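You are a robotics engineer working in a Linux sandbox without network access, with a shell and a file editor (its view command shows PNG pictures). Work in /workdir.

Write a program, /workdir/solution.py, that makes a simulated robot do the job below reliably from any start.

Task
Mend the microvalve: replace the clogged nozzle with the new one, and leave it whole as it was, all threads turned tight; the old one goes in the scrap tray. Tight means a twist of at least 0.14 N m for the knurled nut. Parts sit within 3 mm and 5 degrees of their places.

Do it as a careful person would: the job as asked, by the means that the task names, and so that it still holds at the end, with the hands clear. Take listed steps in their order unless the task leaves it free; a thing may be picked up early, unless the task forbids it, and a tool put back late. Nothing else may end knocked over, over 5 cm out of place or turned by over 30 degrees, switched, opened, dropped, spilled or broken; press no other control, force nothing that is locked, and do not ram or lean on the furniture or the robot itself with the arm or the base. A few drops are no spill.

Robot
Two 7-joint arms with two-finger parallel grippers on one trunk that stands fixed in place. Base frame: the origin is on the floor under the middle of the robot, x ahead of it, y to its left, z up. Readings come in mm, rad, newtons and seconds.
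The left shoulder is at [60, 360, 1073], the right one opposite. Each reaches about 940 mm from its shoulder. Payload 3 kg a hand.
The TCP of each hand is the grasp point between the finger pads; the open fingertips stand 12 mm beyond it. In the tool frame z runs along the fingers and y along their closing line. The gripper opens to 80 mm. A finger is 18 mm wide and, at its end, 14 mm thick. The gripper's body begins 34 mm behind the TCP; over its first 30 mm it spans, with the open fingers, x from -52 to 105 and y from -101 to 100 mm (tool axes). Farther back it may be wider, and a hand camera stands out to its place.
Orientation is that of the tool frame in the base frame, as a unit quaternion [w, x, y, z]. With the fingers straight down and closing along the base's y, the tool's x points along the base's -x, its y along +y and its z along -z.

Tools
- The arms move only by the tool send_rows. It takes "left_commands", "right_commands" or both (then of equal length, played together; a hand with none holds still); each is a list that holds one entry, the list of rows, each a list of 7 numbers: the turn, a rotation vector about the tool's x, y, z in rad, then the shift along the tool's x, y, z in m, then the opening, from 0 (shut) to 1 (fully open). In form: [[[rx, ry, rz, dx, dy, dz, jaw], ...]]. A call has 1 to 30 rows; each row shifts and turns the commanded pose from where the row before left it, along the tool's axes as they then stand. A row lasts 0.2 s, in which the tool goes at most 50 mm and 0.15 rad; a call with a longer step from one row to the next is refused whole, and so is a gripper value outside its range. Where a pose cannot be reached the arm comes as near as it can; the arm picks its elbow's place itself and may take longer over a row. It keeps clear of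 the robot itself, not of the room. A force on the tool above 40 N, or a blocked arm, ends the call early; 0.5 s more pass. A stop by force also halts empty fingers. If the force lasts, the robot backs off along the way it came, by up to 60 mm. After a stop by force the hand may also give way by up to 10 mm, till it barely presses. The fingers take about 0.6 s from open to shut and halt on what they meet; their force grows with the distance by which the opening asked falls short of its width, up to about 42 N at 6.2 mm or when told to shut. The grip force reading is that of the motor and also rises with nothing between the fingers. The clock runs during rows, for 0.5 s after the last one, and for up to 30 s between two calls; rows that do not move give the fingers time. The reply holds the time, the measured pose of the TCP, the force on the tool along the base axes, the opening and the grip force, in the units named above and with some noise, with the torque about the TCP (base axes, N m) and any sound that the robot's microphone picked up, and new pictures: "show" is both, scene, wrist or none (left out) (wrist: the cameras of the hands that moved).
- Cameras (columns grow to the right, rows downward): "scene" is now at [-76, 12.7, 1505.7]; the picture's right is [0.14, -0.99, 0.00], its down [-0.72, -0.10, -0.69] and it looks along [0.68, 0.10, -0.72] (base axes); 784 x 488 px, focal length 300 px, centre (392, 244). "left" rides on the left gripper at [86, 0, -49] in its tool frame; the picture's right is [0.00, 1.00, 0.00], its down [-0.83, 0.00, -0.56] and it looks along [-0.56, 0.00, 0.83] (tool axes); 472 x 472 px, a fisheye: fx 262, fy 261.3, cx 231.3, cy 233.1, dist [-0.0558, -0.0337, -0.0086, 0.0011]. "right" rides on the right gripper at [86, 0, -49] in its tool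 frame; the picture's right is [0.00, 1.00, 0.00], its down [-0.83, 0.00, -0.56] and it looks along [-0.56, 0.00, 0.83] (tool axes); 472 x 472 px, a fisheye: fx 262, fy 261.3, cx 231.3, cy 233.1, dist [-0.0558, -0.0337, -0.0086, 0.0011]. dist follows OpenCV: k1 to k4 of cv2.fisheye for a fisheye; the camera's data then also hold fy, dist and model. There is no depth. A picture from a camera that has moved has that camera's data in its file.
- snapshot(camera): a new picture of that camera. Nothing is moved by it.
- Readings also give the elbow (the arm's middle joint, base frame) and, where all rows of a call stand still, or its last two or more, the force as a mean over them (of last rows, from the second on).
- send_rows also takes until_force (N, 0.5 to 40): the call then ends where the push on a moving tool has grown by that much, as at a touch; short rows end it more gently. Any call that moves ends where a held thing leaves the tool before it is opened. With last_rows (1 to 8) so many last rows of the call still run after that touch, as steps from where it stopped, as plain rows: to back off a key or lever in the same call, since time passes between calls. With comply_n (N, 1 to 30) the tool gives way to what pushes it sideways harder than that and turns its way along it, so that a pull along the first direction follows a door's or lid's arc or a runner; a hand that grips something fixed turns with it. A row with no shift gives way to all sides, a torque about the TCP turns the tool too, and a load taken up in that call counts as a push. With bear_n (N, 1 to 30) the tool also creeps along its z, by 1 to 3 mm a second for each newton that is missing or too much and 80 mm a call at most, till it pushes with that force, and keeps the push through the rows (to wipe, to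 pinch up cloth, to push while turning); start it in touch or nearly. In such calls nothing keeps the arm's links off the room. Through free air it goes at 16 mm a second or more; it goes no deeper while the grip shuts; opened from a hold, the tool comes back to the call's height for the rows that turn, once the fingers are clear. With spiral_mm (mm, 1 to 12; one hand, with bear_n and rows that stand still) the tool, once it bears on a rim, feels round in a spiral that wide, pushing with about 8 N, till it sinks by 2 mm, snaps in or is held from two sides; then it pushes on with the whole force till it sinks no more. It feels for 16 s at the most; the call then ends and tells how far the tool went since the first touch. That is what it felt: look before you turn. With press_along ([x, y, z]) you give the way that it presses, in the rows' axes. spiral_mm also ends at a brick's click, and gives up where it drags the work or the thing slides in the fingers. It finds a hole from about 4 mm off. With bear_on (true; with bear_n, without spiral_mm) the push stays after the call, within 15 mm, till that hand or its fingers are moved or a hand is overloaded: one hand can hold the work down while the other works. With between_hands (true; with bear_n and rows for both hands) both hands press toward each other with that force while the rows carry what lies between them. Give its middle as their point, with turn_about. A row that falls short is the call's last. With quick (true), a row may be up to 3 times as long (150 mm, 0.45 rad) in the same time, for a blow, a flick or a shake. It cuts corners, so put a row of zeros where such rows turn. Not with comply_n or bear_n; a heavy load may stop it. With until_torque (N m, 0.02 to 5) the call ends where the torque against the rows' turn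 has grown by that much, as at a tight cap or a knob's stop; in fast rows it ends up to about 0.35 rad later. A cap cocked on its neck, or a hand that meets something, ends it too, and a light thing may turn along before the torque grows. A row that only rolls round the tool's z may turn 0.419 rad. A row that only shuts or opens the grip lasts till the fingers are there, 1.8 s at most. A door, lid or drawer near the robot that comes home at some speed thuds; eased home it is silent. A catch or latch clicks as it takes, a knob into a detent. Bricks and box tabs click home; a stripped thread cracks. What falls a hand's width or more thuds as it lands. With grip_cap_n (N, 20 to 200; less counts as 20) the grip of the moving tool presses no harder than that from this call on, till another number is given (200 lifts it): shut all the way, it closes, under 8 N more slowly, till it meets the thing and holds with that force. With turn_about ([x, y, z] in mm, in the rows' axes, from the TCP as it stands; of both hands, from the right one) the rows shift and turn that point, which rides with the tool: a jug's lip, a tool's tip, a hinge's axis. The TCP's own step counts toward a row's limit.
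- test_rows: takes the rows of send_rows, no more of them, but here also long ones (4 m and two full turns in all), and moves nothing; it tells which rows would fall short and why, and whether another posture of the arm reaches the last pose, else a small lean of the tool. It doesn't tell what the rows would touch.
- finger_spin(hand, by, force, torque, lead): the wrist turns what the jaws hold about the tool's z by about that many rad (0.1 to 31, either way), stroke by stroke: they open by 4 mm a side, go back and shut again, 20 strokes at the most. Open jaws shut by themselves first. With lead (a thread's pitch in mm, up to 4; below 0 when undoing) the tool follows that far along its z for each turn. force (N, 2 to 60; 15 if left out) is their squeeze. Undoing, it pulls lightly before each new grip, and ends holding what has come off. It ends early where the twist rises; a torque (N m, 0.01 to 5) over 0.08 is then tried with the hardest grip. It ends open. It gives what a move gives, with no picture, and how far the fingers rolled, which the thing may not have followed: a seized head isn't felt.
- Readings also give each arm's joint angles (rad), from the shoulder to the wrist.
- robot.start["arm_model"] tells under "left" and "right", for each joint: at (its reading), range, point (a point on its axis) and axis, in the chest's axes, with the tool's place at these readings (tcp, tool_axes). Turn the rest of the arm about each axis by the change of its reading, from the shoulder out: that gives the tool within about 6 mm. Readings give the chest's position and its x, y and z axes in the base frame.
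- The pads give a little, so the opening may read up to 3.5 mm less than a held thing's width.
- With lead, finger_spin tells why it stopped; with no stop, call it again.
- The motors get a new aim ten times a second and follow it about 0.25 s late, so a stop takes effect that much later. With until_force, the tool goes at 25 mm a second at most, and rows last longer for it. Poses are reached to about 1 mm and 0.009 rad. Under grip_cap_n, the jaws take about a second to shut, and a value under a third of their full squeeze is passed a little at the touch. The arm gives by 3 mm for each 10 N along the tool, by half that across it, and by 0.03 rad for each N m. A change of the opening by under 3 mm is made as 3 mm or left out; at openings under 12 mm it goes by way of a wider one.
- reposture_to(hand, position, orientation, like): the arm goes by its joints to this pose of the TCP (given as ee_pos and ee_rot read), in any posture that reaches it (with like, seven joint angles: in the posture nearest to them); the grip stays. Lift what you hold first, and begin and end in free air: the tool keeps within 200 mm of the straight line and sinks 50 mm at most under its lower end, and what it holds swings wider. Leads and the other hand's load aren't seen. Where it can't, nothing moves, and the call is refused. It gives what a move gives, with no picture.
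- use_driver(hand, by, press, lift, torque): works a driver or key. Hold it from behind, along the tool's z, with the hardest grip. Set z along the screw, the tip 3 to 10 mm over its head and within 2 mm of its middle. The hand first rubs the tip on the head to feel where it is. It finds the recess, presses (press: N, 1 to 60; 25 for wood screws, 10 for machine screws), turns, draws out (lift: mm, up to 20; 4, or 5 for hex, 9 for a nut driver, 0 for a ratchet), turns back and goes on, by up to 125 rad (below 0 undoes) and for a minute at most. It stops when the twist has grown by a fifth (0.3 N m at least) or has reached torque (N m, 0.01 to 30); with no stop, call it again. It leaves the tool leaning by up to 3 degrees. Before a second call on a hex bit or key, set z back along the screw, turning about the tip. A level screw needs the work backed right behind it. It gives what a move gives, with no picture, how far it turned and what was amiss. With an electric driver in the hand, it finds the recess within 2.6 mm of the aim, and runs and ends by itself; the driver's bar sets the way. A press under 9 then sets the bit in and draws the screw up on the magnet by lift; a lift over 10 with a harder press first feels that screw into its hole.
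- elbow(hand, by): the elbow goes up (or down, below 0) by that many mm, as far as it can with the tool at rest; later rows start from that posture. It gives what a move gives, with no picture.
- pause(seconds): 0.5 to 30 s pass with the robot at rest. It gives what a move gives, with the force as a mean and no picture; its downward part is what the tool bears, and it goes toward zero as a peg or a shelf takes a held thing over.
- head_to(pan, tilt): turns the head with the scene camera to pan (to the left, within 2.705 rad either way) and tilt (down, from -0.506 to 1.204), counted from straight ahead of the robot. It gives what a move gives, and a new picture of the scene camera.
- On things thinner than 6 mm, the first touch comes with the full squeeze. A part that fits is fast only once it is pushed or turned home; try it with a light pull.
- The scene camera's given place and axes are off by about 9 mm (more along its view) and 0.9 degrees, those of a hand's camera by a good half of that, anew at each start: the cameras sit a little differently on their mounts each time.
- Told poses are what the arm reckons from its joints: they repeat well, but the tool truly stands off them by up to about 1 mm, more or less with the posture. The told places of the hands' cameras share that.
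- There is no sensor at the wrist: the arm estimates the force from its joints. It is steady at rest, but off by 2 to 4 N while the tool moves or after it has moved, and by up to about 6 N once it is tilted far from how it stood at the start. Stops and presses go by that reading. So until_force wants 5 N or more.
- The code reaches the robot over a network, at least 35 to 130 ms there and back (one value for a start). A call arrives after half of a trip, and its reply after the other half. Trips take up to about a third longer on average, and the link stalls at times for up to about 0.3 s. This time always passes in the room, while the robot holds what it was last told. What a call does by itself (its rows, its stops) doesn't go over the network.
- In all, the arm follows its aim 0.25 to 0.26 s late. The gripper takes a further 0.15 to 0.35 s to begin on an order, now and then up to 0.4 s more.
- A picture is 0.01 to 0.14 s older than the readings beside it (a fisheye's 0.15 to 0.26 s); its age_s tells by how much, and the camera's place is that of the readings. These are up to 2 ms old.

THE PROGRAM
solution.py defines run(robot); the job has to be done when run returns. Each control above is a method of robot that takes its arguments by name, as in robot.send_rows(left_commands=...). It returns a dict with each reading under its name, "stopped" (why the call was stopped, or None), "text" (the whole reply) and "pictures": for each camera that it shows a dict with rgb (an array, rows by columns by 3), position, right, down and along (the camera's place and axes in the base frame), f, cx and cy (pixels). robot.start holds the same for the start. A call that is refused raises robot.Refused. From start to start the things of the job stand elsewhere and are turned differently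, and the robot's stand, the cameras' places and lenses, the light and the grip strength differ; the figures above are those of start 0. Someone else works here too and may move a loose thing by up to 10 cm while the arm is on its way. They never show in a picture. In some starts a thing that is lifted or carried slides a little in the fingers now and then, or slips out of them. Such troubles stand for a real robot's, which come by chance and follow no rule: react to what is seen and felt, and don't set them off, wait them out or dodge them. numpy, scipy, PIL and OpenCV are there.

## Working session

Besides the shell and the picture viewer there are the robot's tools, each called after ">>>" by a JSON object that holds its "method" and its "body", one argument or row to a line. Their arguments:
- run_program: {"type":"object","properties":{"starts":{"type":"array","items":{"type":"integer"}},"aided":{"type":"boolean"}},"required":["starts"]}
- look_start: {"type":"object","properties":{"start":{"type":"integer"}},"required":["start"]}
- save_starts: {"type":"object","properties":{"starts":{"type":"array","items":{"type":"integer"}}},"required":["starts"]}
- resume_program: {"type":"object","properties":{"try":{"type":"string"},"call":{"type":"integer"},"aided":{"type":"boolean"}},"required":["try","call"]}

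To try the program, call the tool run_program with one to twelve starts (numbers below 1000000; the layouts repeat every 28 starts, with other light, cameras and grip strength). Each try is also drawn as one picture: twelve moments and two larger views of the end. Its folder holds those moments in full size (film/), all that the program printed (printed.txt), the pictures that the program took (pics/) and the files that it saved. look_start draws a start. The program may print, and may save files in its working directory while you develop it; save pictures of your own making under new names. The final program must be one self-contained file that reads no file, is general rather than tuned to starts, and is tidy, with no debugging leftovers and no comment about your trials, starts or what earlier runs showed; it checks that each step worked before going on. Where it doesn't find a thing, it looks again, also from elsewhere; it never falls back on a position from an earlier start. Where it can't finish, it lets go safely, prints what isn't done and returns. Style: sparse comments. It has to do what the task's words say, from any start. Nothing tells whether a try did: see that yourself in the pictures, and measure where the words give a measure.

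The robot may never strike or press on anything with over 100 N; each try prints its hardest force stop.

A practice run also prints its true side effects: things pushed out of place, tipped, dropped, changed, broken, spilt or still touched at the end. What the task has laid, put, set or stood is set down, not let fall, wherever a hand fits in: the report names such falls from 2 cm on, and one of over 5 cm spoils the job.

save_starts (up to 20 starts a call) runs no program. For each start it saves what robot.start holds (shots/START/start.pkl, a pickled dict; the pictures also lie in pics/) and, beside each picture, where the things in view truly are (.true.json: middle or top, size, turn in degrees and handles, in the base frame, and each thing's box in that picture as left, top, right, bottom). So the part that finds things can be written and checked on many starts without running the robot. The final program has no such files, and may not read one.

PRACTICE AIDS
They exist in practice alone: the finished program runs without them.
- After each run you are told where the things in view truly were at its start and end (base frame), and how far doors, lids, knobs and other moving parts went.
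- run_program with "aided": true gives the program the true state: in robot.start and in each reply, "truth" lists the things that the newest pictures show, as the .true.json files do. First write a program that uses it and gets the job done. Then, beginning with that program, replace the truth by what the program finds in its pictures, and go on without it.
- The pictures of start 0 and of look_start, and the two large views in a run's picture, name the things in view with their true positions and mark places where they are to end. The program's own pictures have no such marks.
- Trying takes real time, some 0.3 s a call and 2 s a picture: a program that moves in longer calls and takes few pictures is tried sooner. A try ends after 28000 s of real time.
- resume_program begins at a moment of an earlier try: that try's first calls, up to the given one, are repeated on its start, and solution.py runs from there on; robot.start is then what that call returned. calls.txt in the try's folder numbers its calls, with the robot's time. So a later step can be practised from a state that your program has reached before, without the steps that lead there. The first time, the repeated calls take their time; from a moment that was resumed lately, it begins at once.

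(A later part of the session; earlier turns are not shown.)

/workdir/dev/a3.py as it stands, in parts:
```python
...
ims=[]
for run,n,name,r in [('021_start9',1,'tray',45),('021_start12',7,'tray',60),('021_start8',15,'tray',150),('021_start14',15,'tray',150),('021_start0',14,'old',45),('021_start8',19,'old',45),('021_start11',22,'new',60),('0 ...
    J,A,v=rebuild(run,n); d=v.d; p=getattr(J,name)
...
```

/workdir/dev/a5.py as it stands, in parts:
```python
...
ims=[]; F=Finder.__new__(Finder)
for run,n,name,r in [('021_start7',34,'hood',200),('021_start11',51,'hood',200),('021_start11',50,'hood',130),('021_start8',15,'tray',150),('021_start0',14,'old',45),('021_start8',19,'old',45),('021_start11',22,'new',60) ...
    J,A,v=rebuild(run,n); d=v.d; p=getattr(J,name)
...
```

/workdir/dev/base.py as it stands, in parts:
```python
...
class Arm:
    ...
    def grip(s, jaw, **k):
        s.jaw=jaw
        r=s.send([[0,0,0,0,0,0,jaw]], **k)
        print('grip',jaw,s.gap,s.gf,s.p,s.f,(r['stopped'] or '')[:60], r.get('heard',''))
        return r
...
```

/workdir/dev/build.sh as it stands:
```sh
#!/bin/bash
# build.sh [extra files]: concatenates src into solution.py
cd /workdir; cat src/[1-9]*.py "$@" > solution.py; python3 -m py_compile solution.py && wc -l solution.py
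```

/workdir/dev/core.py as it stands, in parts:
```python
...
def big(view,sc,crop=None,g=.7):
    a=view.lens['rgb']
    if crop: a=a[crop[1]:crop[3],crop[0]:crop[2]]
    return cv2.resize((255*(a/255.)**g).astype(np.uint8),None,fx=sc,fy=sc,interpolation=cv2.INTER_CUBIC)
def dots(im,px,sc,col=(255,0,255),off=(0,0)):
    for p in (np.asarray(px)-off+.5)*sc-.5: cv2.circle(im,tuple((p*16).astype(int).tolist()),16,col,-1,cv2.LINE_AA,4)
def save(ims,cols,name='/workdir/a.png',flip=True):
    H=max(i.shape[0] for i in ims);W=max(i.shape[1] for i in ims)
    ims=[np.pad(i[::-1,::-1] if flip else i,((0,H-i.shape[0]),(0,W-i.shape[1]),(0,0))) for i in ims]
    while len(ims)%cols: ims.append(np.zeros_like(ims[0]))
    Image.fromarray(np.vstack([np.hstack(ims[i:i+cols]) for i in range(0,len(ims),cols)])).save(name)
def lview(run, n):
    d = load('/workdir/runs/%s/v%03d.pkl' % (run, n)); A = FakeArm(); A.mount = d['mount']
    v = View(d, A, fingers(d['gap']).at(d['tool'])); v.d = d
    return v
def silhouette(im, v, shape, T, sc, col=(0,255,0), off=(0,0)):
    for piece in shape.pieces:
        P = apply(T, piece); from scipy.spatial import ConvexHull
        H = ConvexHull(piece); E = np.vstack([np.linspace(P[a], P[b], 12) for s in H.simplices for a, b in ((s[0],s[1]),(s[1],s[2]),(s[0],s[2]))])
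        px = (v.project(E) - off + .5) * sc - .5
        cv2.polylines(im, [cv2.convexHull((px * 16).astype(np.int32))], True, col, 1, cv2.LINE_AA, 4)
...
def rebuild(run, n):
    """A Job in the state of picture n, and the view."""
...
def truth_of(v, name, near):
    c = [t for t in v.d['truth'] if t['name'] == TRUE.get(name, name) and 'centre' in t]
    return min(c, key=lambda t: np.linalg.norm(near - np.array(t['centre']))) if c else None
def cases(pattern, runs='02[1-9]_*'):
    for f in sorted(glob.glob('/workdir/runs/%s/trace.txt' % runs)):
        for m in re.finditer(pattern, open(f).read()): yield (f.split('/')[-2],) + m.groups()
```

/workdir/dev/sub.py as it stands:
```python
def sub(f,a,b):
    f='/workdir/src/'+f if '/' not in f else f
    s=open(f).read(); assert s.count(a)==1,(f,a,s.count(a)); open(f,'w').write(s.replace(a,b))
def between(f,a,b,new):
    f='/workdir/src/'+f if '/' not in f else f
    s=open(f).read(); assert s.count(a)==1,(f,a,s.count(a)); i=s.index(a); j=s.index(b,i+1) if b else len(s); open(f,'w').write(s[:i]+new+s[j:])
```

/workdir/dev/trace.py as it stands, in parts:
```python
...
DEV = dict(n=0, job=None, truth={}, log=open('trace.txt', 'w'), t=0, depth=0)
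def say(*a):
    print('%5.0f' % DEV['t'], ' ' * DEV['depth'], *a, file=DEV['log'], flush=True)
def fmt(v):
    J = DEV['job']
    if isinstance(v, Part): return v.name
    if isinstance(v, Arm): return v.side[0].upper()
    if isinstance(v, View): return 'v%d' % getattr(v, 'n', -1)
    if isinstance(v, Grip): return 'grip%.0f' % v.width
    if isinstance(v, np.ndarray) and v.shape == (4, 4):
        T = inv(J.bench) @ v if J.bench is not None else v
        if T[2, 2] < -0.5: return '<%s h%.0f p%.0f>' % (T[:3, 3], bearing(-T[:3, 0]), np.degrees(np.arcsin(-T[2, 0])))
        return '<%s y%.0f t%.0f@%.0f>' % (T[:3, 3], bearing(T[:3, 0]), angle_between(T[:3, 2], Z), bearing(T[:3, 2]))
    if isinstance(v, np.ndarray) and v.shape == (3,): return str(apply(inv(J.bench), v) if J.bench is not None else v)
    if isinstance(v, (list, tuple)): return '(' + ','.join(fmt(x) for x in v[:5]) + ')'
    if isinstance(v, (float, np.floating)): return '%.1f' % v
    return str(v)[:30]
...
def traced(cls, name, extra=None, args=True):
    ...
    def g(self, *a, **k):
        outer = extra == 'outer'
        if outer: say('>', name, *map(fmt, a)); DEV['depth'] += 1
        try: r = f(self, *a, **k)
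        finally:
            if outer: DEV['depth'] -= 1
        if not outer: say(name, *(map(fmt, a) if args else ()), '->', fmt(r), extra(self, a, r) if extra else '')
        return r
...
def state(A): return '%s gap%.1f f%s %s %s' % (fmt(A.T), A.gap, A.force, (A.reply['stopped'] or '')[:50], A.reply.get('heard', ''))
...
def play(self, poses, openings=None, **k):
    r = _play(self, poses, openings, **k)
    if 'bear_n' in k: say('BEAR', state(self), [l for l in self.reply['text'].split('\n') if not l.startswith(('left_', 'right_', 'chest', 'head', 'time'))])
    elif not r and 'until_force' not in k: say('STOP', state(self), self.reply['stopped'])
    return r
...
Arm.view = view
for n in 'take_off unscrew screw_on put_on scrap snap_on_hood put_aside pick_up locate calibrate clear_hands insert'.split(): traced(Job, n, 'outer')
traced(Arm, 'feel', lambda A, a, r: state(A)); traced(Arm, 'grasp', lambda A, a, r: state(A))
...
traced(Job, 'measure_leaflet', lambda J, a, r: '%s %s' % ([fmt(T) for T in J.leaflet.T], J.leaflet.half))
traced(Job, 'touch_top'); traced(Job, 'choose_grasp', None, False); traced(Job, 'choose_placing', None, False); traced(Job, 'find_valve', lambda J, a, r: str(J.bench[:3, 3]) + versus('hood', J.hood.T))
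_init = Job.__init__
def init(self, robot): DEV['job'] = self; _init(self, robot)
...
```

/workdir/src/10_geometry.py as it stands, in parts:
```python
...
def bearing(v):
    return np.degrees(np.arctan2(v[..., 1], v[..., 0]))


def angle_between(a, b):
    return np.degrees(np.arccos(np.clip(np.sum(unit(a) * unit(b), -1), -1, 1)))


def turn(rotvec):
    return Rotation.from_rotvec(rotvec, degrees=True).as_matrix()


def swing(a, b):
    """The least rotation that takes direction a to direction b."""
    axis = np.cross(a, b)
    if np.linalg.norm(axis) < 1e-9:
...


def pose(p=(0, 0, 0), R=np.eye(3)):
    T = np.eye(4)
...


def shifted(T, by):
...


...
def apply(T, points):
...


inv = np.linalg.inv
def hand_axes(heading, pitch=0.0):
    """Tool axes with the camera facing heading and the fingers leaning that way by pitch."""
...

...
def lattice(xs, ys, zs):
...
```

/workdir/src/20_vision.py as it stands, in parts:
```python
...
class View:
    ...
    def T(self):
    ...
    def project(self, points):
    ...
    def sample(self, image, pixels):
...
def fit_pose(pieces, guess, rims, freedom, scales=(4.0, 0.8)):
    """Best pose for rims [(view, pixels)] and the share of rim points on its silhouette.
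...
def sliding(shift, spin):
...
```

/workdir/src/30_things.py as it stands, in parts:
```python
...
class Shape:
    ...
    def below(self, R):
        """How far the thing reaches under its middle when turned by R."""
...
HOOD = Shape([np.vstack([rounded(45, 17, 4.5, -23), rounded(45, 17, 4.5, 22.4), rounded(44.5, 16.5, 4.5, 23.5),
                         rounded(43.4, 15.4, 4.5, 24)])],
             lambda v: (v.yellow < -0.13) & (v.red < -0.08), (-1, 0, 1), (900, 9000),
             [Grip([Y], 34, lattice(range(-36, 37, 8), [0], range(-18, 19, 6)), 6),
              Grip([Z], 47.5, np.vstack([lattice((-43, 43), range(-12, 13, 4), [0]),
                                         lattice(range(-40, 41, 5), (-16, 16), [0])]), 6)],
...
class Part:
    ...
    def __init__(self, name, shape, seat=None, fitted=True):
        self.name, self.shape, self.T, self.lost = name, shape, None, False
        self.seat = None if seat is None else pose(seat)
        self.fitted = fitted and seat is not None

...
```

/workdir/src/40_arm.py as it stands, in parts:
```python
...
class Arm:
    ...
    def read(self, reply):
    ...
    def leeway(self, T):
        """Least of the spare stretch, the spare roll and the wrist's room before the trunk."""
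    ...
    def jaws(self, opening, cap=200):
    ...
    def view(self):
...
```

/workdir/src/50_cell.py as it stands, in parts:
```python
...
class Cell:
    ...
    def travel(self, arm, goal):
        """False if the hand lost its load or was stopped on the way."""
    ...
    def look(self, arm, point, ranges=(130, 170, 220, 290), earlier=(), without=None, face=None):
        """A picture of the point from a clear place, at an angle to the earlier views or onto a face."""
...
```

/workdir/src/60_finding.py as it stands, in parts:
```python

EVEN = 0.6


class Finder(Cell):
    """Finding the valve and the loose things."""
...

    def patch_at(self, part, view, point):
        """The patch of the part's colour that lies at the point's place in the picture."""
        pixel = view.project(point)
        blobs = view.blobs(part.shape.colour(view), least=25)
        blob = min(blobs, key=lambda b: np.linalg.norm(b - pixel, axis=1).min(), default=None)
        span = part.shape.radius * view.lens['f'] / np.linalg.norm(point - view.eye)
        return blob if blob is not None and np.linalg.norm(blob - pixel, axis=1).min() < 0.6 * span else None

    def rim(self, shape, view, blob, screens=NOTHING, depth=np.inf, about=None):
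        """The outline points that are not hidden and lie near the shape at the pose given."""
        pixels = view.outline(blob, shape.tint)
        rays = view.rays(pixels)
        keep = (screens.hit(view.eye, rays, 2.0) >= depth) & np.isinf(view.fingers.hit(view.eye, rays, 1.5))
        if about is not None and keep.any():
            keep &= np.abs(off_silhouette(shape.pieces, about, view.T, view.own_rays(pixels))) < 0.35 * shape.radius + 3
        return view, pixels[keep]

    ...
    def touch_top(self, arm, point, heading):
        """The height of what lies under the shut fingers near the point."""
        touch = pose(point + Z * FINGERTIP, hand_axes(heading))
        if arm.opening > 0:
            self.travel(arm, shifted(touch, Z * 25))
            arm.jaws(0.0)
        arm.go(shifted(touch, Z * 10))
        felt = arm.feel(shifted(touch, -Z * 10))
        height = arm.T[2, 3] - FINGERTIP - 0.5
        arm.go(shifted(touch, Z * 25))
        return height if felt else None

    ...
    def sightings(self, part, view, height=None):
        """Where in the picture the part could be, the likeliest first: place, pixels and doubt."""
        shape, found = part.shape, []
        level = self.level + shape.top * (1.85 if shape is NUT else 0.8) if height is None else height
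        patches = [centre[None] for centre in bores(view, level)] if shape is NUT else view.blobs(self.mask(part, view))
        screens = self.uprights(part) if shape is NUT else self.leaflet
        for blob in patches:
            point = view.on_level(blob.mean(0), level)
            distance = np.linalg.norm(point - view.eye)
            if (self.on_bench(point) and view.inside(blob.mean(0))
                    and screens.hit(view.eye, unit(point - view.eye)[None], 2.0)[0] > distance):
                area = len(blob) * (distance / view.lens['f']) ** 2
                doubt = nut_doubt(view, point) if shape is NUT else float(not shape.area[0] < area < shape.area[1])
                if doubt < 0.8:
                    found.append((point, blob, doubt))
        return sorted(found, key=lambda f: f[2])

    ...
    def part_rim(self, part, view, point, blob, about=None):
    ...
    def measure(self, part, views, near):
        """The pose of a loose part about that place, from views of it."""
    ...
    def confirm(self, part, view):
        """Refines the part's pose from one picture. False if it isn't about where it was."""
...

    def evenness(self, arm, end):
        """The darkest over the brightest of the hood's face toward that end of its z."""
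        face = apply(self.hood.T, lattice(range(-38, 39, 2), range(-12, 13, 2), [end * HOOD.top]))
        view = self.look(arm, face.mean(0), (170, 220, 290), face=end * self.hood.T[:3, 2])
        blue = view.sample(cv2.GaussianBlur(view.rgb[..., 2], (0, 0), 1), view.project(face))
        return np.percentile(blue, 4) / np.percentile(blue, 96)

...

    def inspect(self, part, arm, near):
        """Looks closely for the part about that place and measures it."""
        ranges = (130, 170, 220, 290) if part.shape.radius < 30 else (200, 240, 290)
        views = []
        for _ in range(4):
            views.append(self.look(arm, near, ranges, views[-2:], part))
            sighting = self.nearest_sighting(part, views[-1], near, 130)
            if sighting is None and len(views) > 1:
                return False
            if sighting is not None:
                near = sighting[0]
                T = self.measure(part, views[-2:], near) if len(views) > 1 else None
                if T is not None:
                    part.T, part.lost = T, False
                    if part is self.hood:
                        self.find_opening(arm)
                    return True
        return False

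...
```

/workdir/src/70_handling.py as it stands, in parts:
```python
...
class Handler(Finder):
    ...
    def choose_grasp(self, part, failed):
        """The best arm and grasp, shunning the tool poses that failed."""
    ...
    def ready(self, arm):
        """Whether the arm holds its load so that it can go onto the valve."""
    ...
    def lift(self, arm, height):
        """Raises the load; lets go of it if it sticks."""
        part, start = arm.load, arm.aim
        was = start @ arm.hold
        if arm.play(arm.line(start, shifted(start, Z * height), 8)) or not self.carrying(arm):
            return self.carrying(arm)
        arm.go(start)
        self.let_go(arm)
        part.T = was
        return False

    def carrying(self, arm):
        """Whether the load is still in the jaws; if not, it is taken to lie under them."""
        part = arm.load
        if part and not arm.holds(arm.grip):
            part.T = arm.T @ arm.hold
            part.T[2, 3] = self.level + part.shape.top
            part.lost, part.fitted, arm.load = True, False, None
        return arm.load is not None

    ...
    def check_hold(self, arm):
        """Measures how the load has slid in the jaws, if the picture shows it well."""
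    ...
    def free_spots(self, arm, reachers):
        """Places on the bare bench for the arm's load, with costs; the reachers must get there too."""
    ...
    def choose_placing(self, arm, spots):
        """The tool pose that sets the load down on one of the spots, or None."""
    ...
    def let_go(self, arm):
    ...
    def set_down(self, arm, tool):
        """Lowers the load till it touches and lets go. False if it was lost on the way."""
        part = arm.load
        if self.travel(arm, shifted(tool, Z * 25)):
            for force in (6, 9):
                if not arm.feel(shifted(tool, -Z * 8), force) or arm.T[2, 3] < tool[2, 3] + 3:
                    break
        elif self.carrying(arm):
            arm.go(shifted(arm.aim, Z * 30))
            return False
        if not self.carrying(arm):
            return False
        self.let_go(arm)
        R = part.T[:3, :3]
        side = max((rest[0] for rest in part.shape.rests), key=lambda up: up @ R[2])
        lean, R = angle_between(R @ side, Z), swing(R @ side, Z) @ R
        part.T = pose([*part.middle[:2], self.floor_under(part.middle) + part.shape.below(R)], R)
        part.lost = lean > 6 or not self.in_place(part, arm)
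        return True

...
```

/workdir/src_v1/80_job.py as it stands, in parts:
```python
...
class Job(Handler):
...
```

View /workdir/a.png

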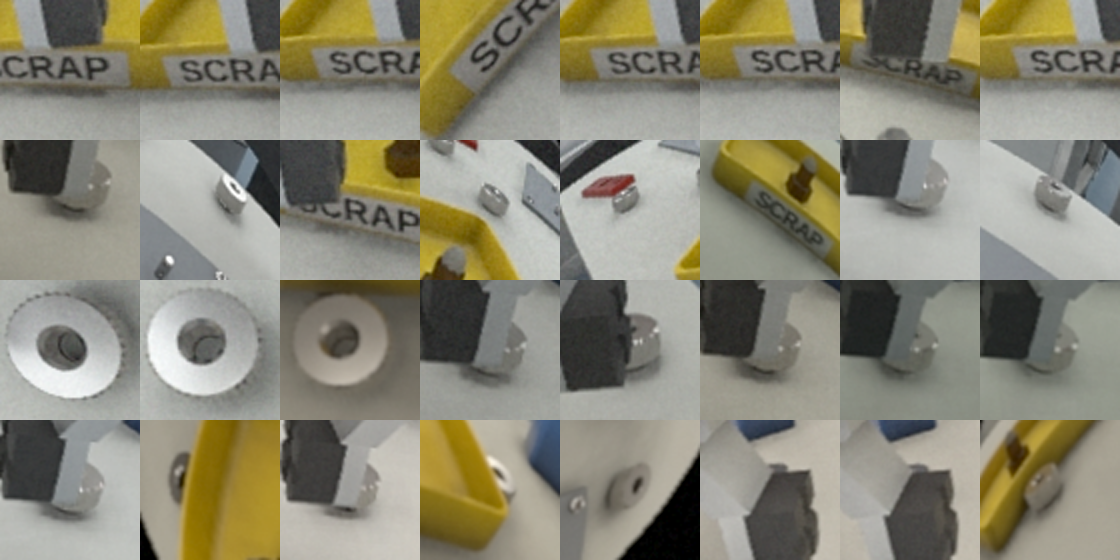

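```bash
cd /workdir && python3 - <<'EOF'
exec(open('/workdir/dev/sub.py').read())
sub('60_finding.py', "2.0)[0] > distance):", "2.0)[0] > distance + 6):")
EOF
cat > /tmp/m.py <<'EOF'
exec(open('/workdir/dev/core.py').read())
import time,collections
R=collections.defaultdict(list)
def part_named(J,name,near=None):
    c=[p for p in J.parts if p.name==name]
    return c[0] if len(c)==1 else min(c,key=lambda p: 1e9 if p.T is None else np.linalg.norm(p.middle-near))
for run,name,n,res,pos in cases(r'confirm ([a-z ]+) v(\d+) -> (\w+) <\[([^\]]*)\]','021_*'):
    J,A,v=rebuild(run,int(n)); near=apply(J.bench,np.array(pos.split(),float)); p=part_named(J,name,near)
    if p.T is None: continue
    if np.linalg.norm(p.middle-near)>8: p.T=pose(near,p.T[:3,:3])
    t=truth_of(v,name,p.middle)
    if t is None: continue
    e0=p.middle-t['centre']; ok=J.confirm(p,v); e=p.middle-t['centre']
    R[name].append((ok,np.linalg.norm(e[:2])))
    if not ok or np.linalg.norm(e[:2])>2: print(run,name,n,res,ok,e0,e)
for k,L in R.items():
    L=np.array(L); print(k,len(L),L[:,0].mean(),np.percentile(L[L[:,0]>0,1],[50,90,100]))
R=collections.defaultdict(list)
for run,n in cases(r'check_hold . -> \w+ v(\d+)','021_*'):
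    J,A,v=rebuild(run,int(n))
    if not A.load: continue
    p=A.load; t=truth_of(v,p.name,(A.T@A.hold)[:3,3])
    if t is None: continue
    f=lambda: A.T[:3,:3].T@((A.T@A.hold)[:3,3]-t['centre'])
    e0=f(); h=A.hold; J.check_hold(A); e=f(); R[p.name].append([h is not A.hold,*e0,*e])
    if np.abs(e).max()>1.6: print(run,p.name,n,e0,e)
for k,L in R.items():
    L=np.array(L); print(k,len(L),L.mean(0),L.std(0))
EOF
python3 /tmp/m.py 2>&1 | cut -c1-200
```

```text
021_start11 new nozzle 20 True False [-0.04 -1.12  0.6 ] [-0.04 -1.12  0.6 ]
021_start2 new nozzle 20 False False [0.14 0.21 0.61] [0.14 0.21 0.61]
021_start2 new nozzle 23 True True [0.3  0.54 1.19] [1.72 1.34 1.19]
hood 46 1.0 [0.53 1.1  1.64]
heater plate 24 1.0 [0.61 0.92 1.64]
scrap tray 10 1.0 [0.79 1.21 1.62]
clogged nozzle 8 1.0 [0.57 1.11 1.12]
new nozzle 32 0.9375 [0.7  1.35 2.19]
nut 40 1.0 [0.85 1.26 1.9 ]
021_start10 nut 13 [ 0.62 -0.1  -1.7 ] [ 0.62 -0.1  -1.7 ]
hood 32 [ 1.   -1.14  0.08  0.88  0.24  0.08 -0.1 ] [0.   1.32 0.4  0.64 0.4  0.4  0.66]
nut 35 [ 1.   -0.23  0.1  -0.33 -0.23  0.1  -0.16] [0.   0.65 0.44 0.72 0.65 0.44 0.53]
heater plate 18 [ 1.    0.05  0.2  -0.14 -0.46  0.2  -0.11] [0.   0.54 0.43 0.83 0.38 0.43 0.49]
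new nozzle 10 [ 1.   -0.49 -0.03 -0.24 -0.43 -0.03 -0.48] [0.   1.11 0.4  0.97 0.7  0.4  0.49]
```

```bash
cd /workdir && cat > /tmp/m.py <<'EOF'
exec(open('/workdir/dev/core.py').read())
import time
ims=[]
for run,n in (('021_start11',20),('021_start2',20),('021_start2',23)):
    J,A,v=rebuild(run,n); p=J.new; c=v.project(p.middle).astype(int); x0,y0=np.clip(c-45,0,382); im=big(v,4,(x0,y0,x0+90,y0+90))
    b=J.patch_at(p,v,p.middle); rim=J.part_rim(p,v,p.middle,b,p.T); dots(im,rim[1],4,off=(x0,y0)); silhouette(im,v,p.shape,p.T,4,off=(x0,y0)); ims.append(im)
    print(len(b),len(rim[1]),fit_pose(p.shape.pieces, p.T, [rim], sliding(4, 10))[1])
save(ims,3)
for run,name,a,b,pos in cases(r'measure ([a-z ]+) \(v(\d+),v(\d+)\) \[([^\]]*)\]','02[01]_*'):
    if name=='scrap tray' and int(b)<3: continue
    J,A,v=rebuild(run,int(b)); u=lview(run,int(a)); near=apply(J.bench,np.array(pos.split(),float))
    c=[p for p in J.parts if p.name==name]; p=min(c,key=lambda p: 0 if p.T is None else np.linalg.norm(p.middle-near))
    near[2]=J.level+p.shape.top
    t0=time.time(); T=J.measure(p,[u,v],near); t=truth_of(v,name,near)
    if T is None: print(run,name,a,'None', t and (t['tilt'], np.linalg.norm(near-t['centre']).round())); continue
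    e=T[:3,3]-t['centre']; tl=angle_between(T[:3,2],Z)
    if np.abs(e).max()>1.5 or abs(tl-t['tilt'])>4 or t['tilt']>3: print(run,name,a,e,'tilt %.0f/%d'%(tl,t['tilt']),'%.1fs'%(time.time()-t0))
for run,n in (('021_start11',64),('021_start11',65),('021_start11',69),('021_start11',70),('021_start0',3),('021_start0',4),('021_start0',5),('021_start3',4),('021_start7',5),('021_start8',4),('021_start9',3),('021_start14',4)):
    J,A,v=rebuild(run,n); J.look=lambda *a,**k: v
    if n>60:
        t=truth_of(v,'hood',np.zeros(3)); J.hood.T=pose(t['centre'],turn(Z*t['yaw'])@turn(X*90)); end=np.sign((v.eye-J.hood.middle)@J.hood.T[:3,2])
    else: J.hood.T=rebuild(run,7)[0].bench@J.hood.seat; end=1
    print(run,n,'%.2f'%J.evenness(A,end),end=' | ')
EOF
python3 /tmp/m.py 2>&1 | cut -c1-600
```

```text
/workdir/src/20_vision.py:119: RuntimeWarning: divide by zero encountered in scalar divide
  return np.concatenate([x] + [softened(m / scale) * min(1, 5 / np.sqrt(len(m))) for m in misses(x)])
numpy/_core/fromnumeric.py:3860: RuntimeWarning: Mean of empty slice.
  return _methods._mean(a, axis=axis, dtype=dtype,
numpy/_core/_methods.py:144: RuntimeWarning: invalid value encountered in scalar divide
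  ret = ret.dtype.type(ret / rcount)
43628 11 0.8992921388152684
113 0 nan
1038 126 0.798742640781713
020_start1 new nozzle 7 [ 0.15 -0.18  2.6 ] tilt 90/90 0.6s
020_start2 new nozzle 8 [ 0.71 -0.19  1.7 ] tilt 90/90 0.5s
020_start21 scrap tray 3 [  1.15  -7.19 -12.73] tilt 0/0 0.1s
020_start21 scrap tray 3 [  1.15  -7.19 -12.73] tilt 0/0 0.1s
020_start21 new nozzle 9 [-0.26 -0.32  0.68] tilt 87/85 1.0s
020_start21 new nozzle 12 [-0.02 -0.53  0.69] tilt 90/90 0.7s
020_start21 new nozzle 15 [ 0.44 -0.8   0.69] tilt 90/90 0.8s
020_start21 new nozzle 18 [ 0.78 -0.67  0.69] tilt 90/90 0.8s
020_start21 new nozzle 21 [-0.03 -0.7   0.69] tilt 90/90 0.9s
020_start4 new nozzle 7 [ 0.86 -0.49  0.9 ] tilt 31/22 1.7s
020_start4 new nozzle 10 [-0.09 -0.22  0.39] tilt 23/22 1.3s
020_start4 new nozzle 13 [ 0.51 -0.17  0.44] tilt 26/22 1.1s
020_start4 new nozzle 16 [-0.23 -0.46  0.1 ] tilt 24/24 1.4s
021_start11 nut 45 None (0, np.float64(2.0))
021_start11 hood 63 [-0.08 -0.47 -0.05] tilt 90/90 0.2s
021_start11 hood 64 [-0.64 -0.7  -0.05] tilt 90/90 0.2s
021_start11 hood 65 [-0.32 -0.38 -0.05] tilt 90/90 0.2s
021_start11 hood 68 [-0.29 -0.35 -0.05] tilt 90/90 0.2s
021_start11 hood 69 [-0.77 -0.67 -0.05] tilt 90/90 0.2s
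021_start11 hood 70 [-0.4  -0.56 -0.05] tilt 90/90 0.2s
021_start14 scrap tray 16 [-1.89 -1.07 -2.1 ] tilt 0/0 0.1s
021_start2 new nozzle 8 [0.09 0.28 0.49] tilt 90/90 0.7s
021_start2 new nozzle 21 [0.54 0.47 0.49] tilt 90/90 0.7s
021_start2 new nozzle 24 [-0.2   0.46  0.49] tilt 90/90 0.8s
021_start2 new nozzle 27 [-0.12  0.15  0.49] tilt 90/90 0.8s
021_start2 new nozzle 30 [-0.47  0.55  0.49] tilt 90/90 0.8s
021_start2 new nozzle 33 [-0.47  0.93  0.49] tilt 90/90 0.9s
021_start2 new nozzle 36 [0.28 0.84 0.49] tilt 90/90 0.9s
021_start2 new nozzle 39 [ 0.13 -0.    0.49] tilt 90/90 0.8s
021_start8 scrap tray 16 [-0.65 -0.23 -2.2 ] tilt 0/0 0.1s
021_start9 scrap tray 8 [ 0.09  0.82 -2.5 ] tilt 0/0 0.1s
021_start11 64 0.69 | 021_start11 65 0.56 | 021_start11 69 0.57 | 021_start11 70 0.72 | 021_start0 3 0.66 | 021_start0 4 0.70 | 021_start0 5 0.85 | 021_start3 4 0.82 | 021_start7 5 0.57 | 021_start8 4 0.90 | 021_start9 3 0.58 | 021_start14 4 0.66 | 
```

View /workdir/a.png

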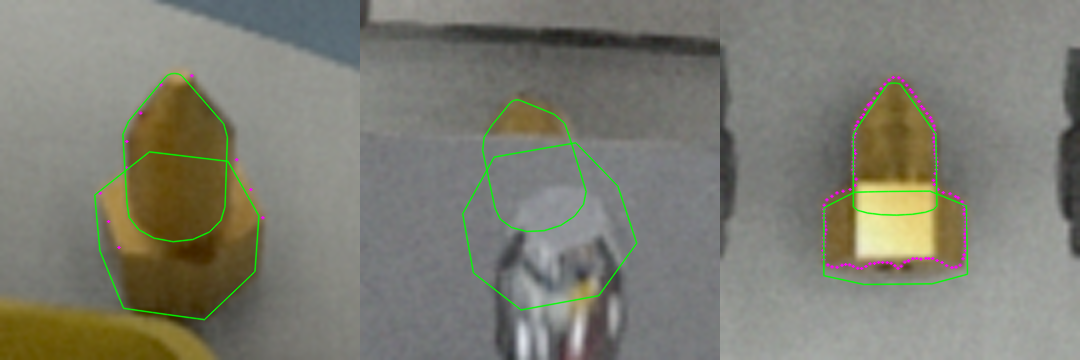

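```bash
cd /workdir && python3 - <<'EOF'
exec(open('/workdir/dev/sub.py').read())
between('60_finding.py', "    def patch_at(", "    def rim(", '''    def patch_at(self, part, view, point):
        """The largest patch of the part's colour about the point's place in the picture."""
        mask, sight = part.shape.colour(view), point - view.eye
        pixels = np.argwhere(mask)
        rays = view.rays(pixels[:, ::-1])
        mask[tuple(pixels[np.linalg.norm(np.cross(rays, sight), axis=1) > 1.6 * part.shape.radius].T)] = False
        pixel, span = view.project(point), part.shape.radius * view.lens['f'] / np.linalg.norm(sight)
        blobs = [b for b in view.blobs(mask, least=25) if np.linalg.norm(b - pixel, axis=1).min() < 0.5 * span]
        return max(blobs, key=len, default=None)

''')
sub('60_finding.py', "view.rgb[..., 2], (0, 0), 1)", "view.rgb[..., 2] - view.rgb[..., 0], (0, 0), 1.2)")
EOF
cat > /tmp/m.py <<'EOF'
exec(open('/workdir/dev/core.py').read())
for run,n in (('021_start11',20),):
    J,A,v=rebuild(run,n); print(J.confirm(J.new,v), J.new.middle-truth_of(v,'new nozzle',J.new.middle)['centre'])
L=[]
for run,n in [('021_start11',k) for k in (64,65,69,70)]+[('021_start%d'%s,k) for s in (0,2,3,5,6,7,8,9,10,11,12,14) for k in (3,4,5,6)]:
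    J,A,v=rebuild(run,n); J.look=lambda *a,**k: v
    if n>60:
        t=truth_of(v,'hood',np.zeros(3)); J.hood.T=pose(t['centre'],turn(Z*t['yaw'])@turn(X*90)); end=np.sign((v.eye-J.hood.middle)@J.hood.T[:3,2])
    else:
        t=truth_of(v,'hood',np.zeros(3)); J.hood.T=pose(t['centre'],turn(Z*t['yaw'])); end=1; A.mount=lview(run,7).d['mount']
    L.append(J.evenness(A,end))
print(np.round(L,2))
J,A,v=rebuild('021_start11',46); u=lview('021_start11',45); t=truth_of(v,'nut',apply(J.bench,[-37,-119,7])); print(t)
for w in (u,v):
    for p in J.nuts: print([(np.round(s[0]-t['centre']),s[2]) for s in J.sightings(p,w)], p.T is None or p.middle-t['centre'])
EOF
python3 /tmp/m.py 2>&1 | cut -c1-600
```

```text
True [-0.76 -1.34  0.6 ]
[0.34 0.66 0.66 0.29 0.76 0.76 0.83 0.86 0.65 0.71 0.88 0.77 0.77 0.56 0.86 0.79 0.85 0.74 0.68 0.67 0.82 0.86 0.74 0.67 0.89 0.61 0.72 0.67 0.77 0.78 0.74 0.72 0.61
 0.67 0.71 0.76 0.8  0.73 0.72 0.61 0.83 0.78 0.74 0.52 0.75 0.74 0.77 0.77 0.75 0.83 0.82 0.73]
{'name': 'knurled nut', 'centre': [549.0, 22.0, 727.0], 'size': [22.0, 20.0, 14.0], 'yaw': 90.0, 'tilt': 0, 'foot_top_z': [720.0, 734.0]}
[(array([-4., 63.,  6.]), np.float64(0.15625)), (array([41., 77.,  6.]), np.float64(0.625)), (array([222., 130.,   6.]), np.float64(0.78125))] [-4.64 63.36  6.05]
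[(array([41., 77.,  6.]), np.float64(0.625)), (array([222., 130.,   6.]), np.float64(0.78125))] [132.25  39.32  85.1 ]
[(array([ 0., -2.,  6.]), np.float64(0.46875))] [-4.64 63.36  6.05]
[(array([ 0., -2.,  6.]), np.float64(0.46875))] [132.25  39.32  85.1 ]
```

```bash
cd /workdir && python3 - <<'EOF'
exec(open('/workdir/dev/sub.py').read())
F='60_finding.py'
between(F, "    def evenness(", "    def inspect(", '''    def darkest(self, arm, end):
        """How dark the hood's face toward that end of its z gets."""
        face = apply(self.hood.T, lattice(range(-38, 39, 2), range(-12, 13, 2), [end * HOOD.top]))
        view = self.look(arm, face.mean(0), (170, 220, 290), face=end * self.hood.T[:3, 2])
        return np.percentile(view.sample(view.level, view.project(face)), 5)

    def find_opening(self, arm):
        """Tells the hood's open side by touch if it stands, or by the dark inside if it has tumbled over."""
        hood, flipped = self.hood, False
        if hood.T[2, 2] > 0.98:
            top = apply(hood.T, Z * HOOD.top)
            heading = max(bearing(hood.T[:3, 0]) + np.array([-90, 90]), key=lambda h: arm.leeway(pose(top, hand_axes(h))))
            flipped = self.touch_top(arm, top, heading) is None
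        elif hood.tumbled:
            flipped = self.darkest(arm, 1) < self.darkest(arm, -1)
        hood.T, hood.tumbled = hood.T @ np.diag([1, -1, -1, 1]) if flipped else hood.T, False

''')
sub(F, "EVEN = 0.6\n\n\n", "")
sub(F, """        if arm.opening > 0:
            self.travel(arm, shifted(touch, Z * 25))
            arm.jaws(0.0)
""", """        self.travel(arm, shifted(touch, Z * 25))
        if arm.opening > 0:
            arm.jaws(0.0)
""")
sub('30_things.py', "self.name, self.shape, self.T, self.lost = name, shape, None, False", "self.name, self.shape, self.T = name, shape, None\n        self.lost = self.tumbled = False")
H='70_handling.py'
sub(H, "part.lost, part.fitted, arm.load = True, False, None", "part.lost, part.tumbled, part.fitted, arm.load = True, True, False, None")
sub(H, """        self.let_go(arm)
        R = part.T[:3, :3]""", """        regripped = not self.ready(arm)
        self.let_go(arm)
        R = part.T[:3, :3]""")
sub(H, "        lean, R = angle_between(R @ side, Z), swing(R @ side, Z) @ R\n", "        R = swing(R @ side, Z) @ R\n")
sub(H, "part.lost = lean > 6 or not", "part.lost = regripped or not")
T='/workdir/dev/trace.py'
sub(T, "'take_off unscrew screw_on put_on scrap snap_on_hood put_aside pick_up locate calibrate clear_hands insert'", "'take_off unscrew screw_on put_on scrap snap_on_hood put_aside locate calibrate clear_hands insert press'")
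sub(T, "traced(Job, 'touch_top');", "traced(Job, 'touch_top'); traced(Job, 'darkest'); traced(Job, 'tighten'); traced(Job, 'seated'); traced(Job, 'in_tray');")
sub(T, "    if isinstance(v, (list, tuple))", "    if isinstance(v, Grasp): return '%s open%.0f %s hold%s' % (fmt(v.tool), v.opening, fmt(v.grip), v.hold[:3, 3])\n    if isinstance(v, (list, tuple))")
sub(T, "_init = Job.__init__", """_reaches = Arm.reaches
def reaches(self, stops):
    r = _reaches(self, stops)
    if not r: say('NOTE unreachable', fmt(self), fmt(stops[-1]))
    return r
Arm.reaches = reaches
_init = Job.__init__""")
sub(T, "    elif not r and 'until_force' not in k: say('STOP', state(self), self.reply['stopped'])", "    elif not r and 'until_force' not in k: say('STOP', state(self))\n    elif len(poses) == 3 and poses[0] is poses[2] and self.load is DEV['job'].hood: say('push', state(self))")
EOF
cat > /tmp/m.py <<'EOF'
exec(open('/workdir/dev/core.py').read())
import time
Arm.reaches=lambda s,st: True
for n in (64,65,69,70):
    J,A,v=rebuild('021_start11',n); J.look=lambda *a,**k: v
    t=truth_of(v,'hood',np.zeros(3)); J.hood.T=pose(t['centre'],turn(Z*t['yaw'])@turn(X*90)); end=np.sign((v.eye-J.hood.middle)@J.hood.T[:3,2]); print(n,J.darkest(A,end))
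def f(J,T):
    T=inv(J.bench)@T; return '<%s h%.0f p%.0f>' % (T[:3, 3].round(1), bearing(-T[:3, 0]), np.degrees(np.arcsin(-T[2, 0])))
def chain(J,A,p,steps=4):
    for k in range(steps):
        t0=time.time()
        try: a,g=J.choose_grasp(p,[])
        except Trouble as e: print('  ',e); return
        a.load,a.grip,a.hold,a.aim,a.T,a.gap,a.opening=p,g.grip,g.hold,shifted(g.tool,Z*24),shifted(g.tool,Z*24),g.grip.width,0
        print('  grasp',a.side,f(J,g.tool),g.grip.width,'open %.0f'%g.opening,g.hold[:3,3].round(1),'%.1fs'%(time.time()-t0),J.ready(a))
        if J.ready(a): a.load=None; return
        t0=time.time(); tool=J.choose_placing(a,J.free_spots(a,[J.main]))
        if tool is None: print('  no placing'); return
        T=tool@a.hold; R=T[:3,:3]; side=max((r[0] for r in p.shape.rests),key=lambda up: up@R[2]); lean=angle_between(R@side,Z); R=swing(R@side,Z)@R
        print('  place',f(J,tool),side.round(1),'lean %.0f drop %.1f'%(lean,T[2,3]-p.shape.below(T[:3,:3])-J.level),'%.1fs'%(time.time()-t0))
        p.T=pose([*T[:2,3],J.level+p.shape.below(R)],R); a.load=None; a.aim=a.T=shifted(tool,Z*60)
for run,a,b in (('020_start1',7,8),('020_start2',8,9),('020_start21',9,10),('020_start4',10,11),('021_start2',21,22)):
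    J,A,v=rebuild(run,b); J.main=J.arms[lview(run,4).d['side']=='right']; J.new.T=J.measure(J.new,[lview(run,a),v],J.new.middle); print(run,J.main.side); chain(J,A,J.new)
for flip in (0,180):
    J,A,v=rebuild('021_start11',65); J.hood.T=pose(t['centre'],turn(Z*(t['yaw']+flip))@turn(X*90)); J.hood.fitted=False; print('hood'); chain(J,A,J.hood)
J,A,v=rebuild('021_start11',65); J.hood.T=pose([*t['centre'][:2],J.level+24],turn(X*180)); J.hood.fitted=False; print('hood upside down'); chain(J,A,J.hood)
J,A,v=rebuild('021_start11',65); J.hood.T=None; J.plate.T=pose([*t['centre'][:2],J.level+12],turn(X*90)); print('plate on edge'); chain(J,A,J.plate)
J,A,v=rebuild('021_start11',65); J.hood.T=None; J.nuts[0].T=pose([*t['centre'][:2],J.level+7],turn(X*180)); print('nut'); chain(J,A,J.nuts[0])
EOF
python3 /tmp/m.py 2>&1 | cut -c1-200
```

```text
64 0.32289156
65 0.22899598
69 0.23916875
70 0.3260628
020_start1 right
  grasp right <[-43.8 -70.8  16.1] h104 p20> 17 open 33 [4.  0.  5.2] 0.6s False
  place <[ -16.4 -131.7   17.3] h-165 p-50> [0. 0. 1.] lean 20 drop 0.0 0.7s
  grasp right <[ -10.  -130.    14.5] h75 p-0> 17 open 31 [0. 0. 0.] 0.0s True
Traceback (most recent call last):
  File "/tmp/m.py", line 23, in <module>
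    J,A,v=rebuild(run,b); J.main=J.arms[lview(run,4).d['side']=='right']; J.new.T=J.measure(J.new,[lview(run,a),v],J.new.middle); print(run,J.main.side); chain(J,A,J.new)
                                                                                                                   ^^^^^^^^^^^^
  File "/workdir/src/30_things.py", line 105, in middle
    return self.T[:3, 3]
           ~~~~~~^^^^^^^
TypeError: 'NoneType' object is not subscriptable
```

```bash
cd /workdir && sed -i "s/J.new.T=J.measure(J.new,\[lview(run,a),v\],J.new.middle)/J.new.T=J.measure(J.new,[lview(run,a),v],np.array(truth_of(v,'new nozzle',np.zeros(3))['centre'],float))/" /tmp/m.py && python3 /tmp/m.py 2>&1 | cut -c1-200 | tail -n +9
```

```text
020_start2 right
   no hand can take hold of the new nozzle where it lies
020_start21 left
  grasp left <[-88.9 -43.3  14.8] h-2 p5> 17 open 36 [-6.6 -0.   4.9] 0.9s False
  place <[  -5.3 -125.3   13.4] h-135 p-0> [0.5 0.9 0. ] lean 3 drop 0.0 0.7s
  grasp left <[  -8.6 -128.6   15.9] h45 p20> 17 open 34 [4.4 0.  6.3] 0.5s False
  place <[  -8.  -137.4   17.2] h-75 p-50> [0. 0. 1.] lean 20 drop 0.0 0.7s
  grasp left <[ -10.  -130.    14.5] h-45 p-0> 17 open 31 [0. 0. 0.] 0.0s True
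020_start4 right
  grasp right <[-86.9 -74.3  26.1] h-167 p10> 11.5 open 36 [-6.2  0.  10. ] 3.0s False
  place <[ -26.2 -127.8   25.7] h-150 p-10> [0. 0. 1.] lean 2 drop 0.0 0.7s
  grasp right <[ -30.  -130.    14.5] h133 p-0> 17 open 31 [0. 0. 0.] 0.0s True
021_start2 right
  grasp right <[ 203.7 -197.5   13.9] h74 p-0> 17 open 34 [-7.  -0.   5.4] 0.5s False
  place <[136.8 -28.2  13.9] h-165 p-0> [1. 0. 0.] lean 0 drop 0.0 0.7s
  grasp right <[121.8 -32.2  15.5] h15 p15> 11.5 open 34 [-6.4 -0.   9. ] 0.6s False
  place <[ 213.2 -193.2   26.2] h-45 p-60> [0. 0. 1.] lean 15 drop 0.0 0.7s
  grasp right <[ 210.  -190.    14.5] h105 p-0> 17 open 31 [0. 0. 0.] 0.0s True
hood
  grasp left <[ -35.6 -152.1   33.6] h-11 p15> 47.5 open 62 [ 4.3 -0.  16.1] 0.2s False
  place <[ -21.7 -184.4   44.8] h-60 p-75> [-1. -0. -0.] lean 0 drop 0.0 0.7s
  grasp left <[ -40.4 -176.    78.3] h30 p20> 34 open 48 [ 0.2 -0.  35.5] 0.4s False
  place <[ -63.4 -170.    35. ] h180 p-70> [0. 0. 1.] lean 0 drop 0.0 0.7s
  grasp left <[ -30. -170.   34.] h-0 p0> 34 open 48 [ 0.  0. 11.] 0.0s True
hood
  grasp left <[ -35.6 -152.1   33.6] h-11 p15> 47.5 open 62 [ 4.3 -0.  16.1] 0.2s False
  place <[ -44.4 -161.7   44.8] h150 p-75> [1. 0. 0.] lean 0 drop 0.0 0.7s
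  grasp left <[ -36.  -180.4   78.3] h60 p20> 34 open 48 [ 0.2 -0.  35.5] 0.4s False
  place <[ -62.3 -161.4   35. ] h165 p-70> [0. 0. 1.] lean 0 drop 0.0 0.6s
  grasp left <[ -30. -170.   34.] h-15 p-0> 34 open 48 [ 0.  0. 11.] 0.0s True
hood upside down
  grasp left <[ -35.6 -152.1   27.3] h45 p15> 34 open 48 [ 0.8 -0.   3.2] 0.3s False
  place <[ -27.7 -172.3   48.6] h-45 p-65> [-1. -0. -0.] lean 10 drop 0.0 0.7s
  grasp left <[ -38.5 -161.5   78.3] h-45 p20> 34 open 48 [ 0.2  0.  35.5] 0.4s False
  place <[ -21.4 -202.3   35. ] h-75 p-70> [0. 0. 1.] lean 0 drop 0.0 0.7s
  grasp left <[ -30. -170.   34.] h-75 p-0> 34 open 48 [ 0.  0. 11.] 0.0s True
plate on edge
  grasp left <[ -43.1 -159.5   20.3] h45 p15> 9 open 23 [-8.   0.  10.7] 0.3s False
  place <[ -25.9 -157.2   50. ] h-60 p-75> [-1. -0. -0.] lean 0 drop 0.0 0.7s
  grasp left <[ -31.7 -151.    50.7] h30 p30> 24 open 38 [ 3.9 -0.  10.7] 0.4s False
  place <[ -21.5 -154.9   23.4] h-30 p-40> [0. 0. 1.] lean 20 drop 0.0 0.7s
  grasp left <[ -30. -150.   14.] h-30 p-0> 24 open 38 [0.  0.  9.5] 0.0s True
nut
  grasp left <[ -32.7 -152.9   16.2] h-15 p-50> 20.5 open 34 [-5.1  0.   8.2] 0.4s False
  place <[ -14.  -143.    16.9] h-60 p25> [0.5 0.9 0. ] lean 15 drop -0.0 0.7s
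  grasp left <[  -6.5 -156.1   16.6] h-60 p-45> 20.5 open 34 [ 0.4 -0.   9.5] 0.3s False
  place <[ -54.2 -111.1   16.7] h15 p30> [0. 0. 1.] lean 15 drop 0.0 0.7s
  grasp left <[ -50.  -110.    15.5] h-60 p0> 20.5 open 34 [0.  0.  8.5] 0.0s True
```

```bash
cd /workdir && dev/build.sh dev/trace.py
```

```text
1739 solution.py
```

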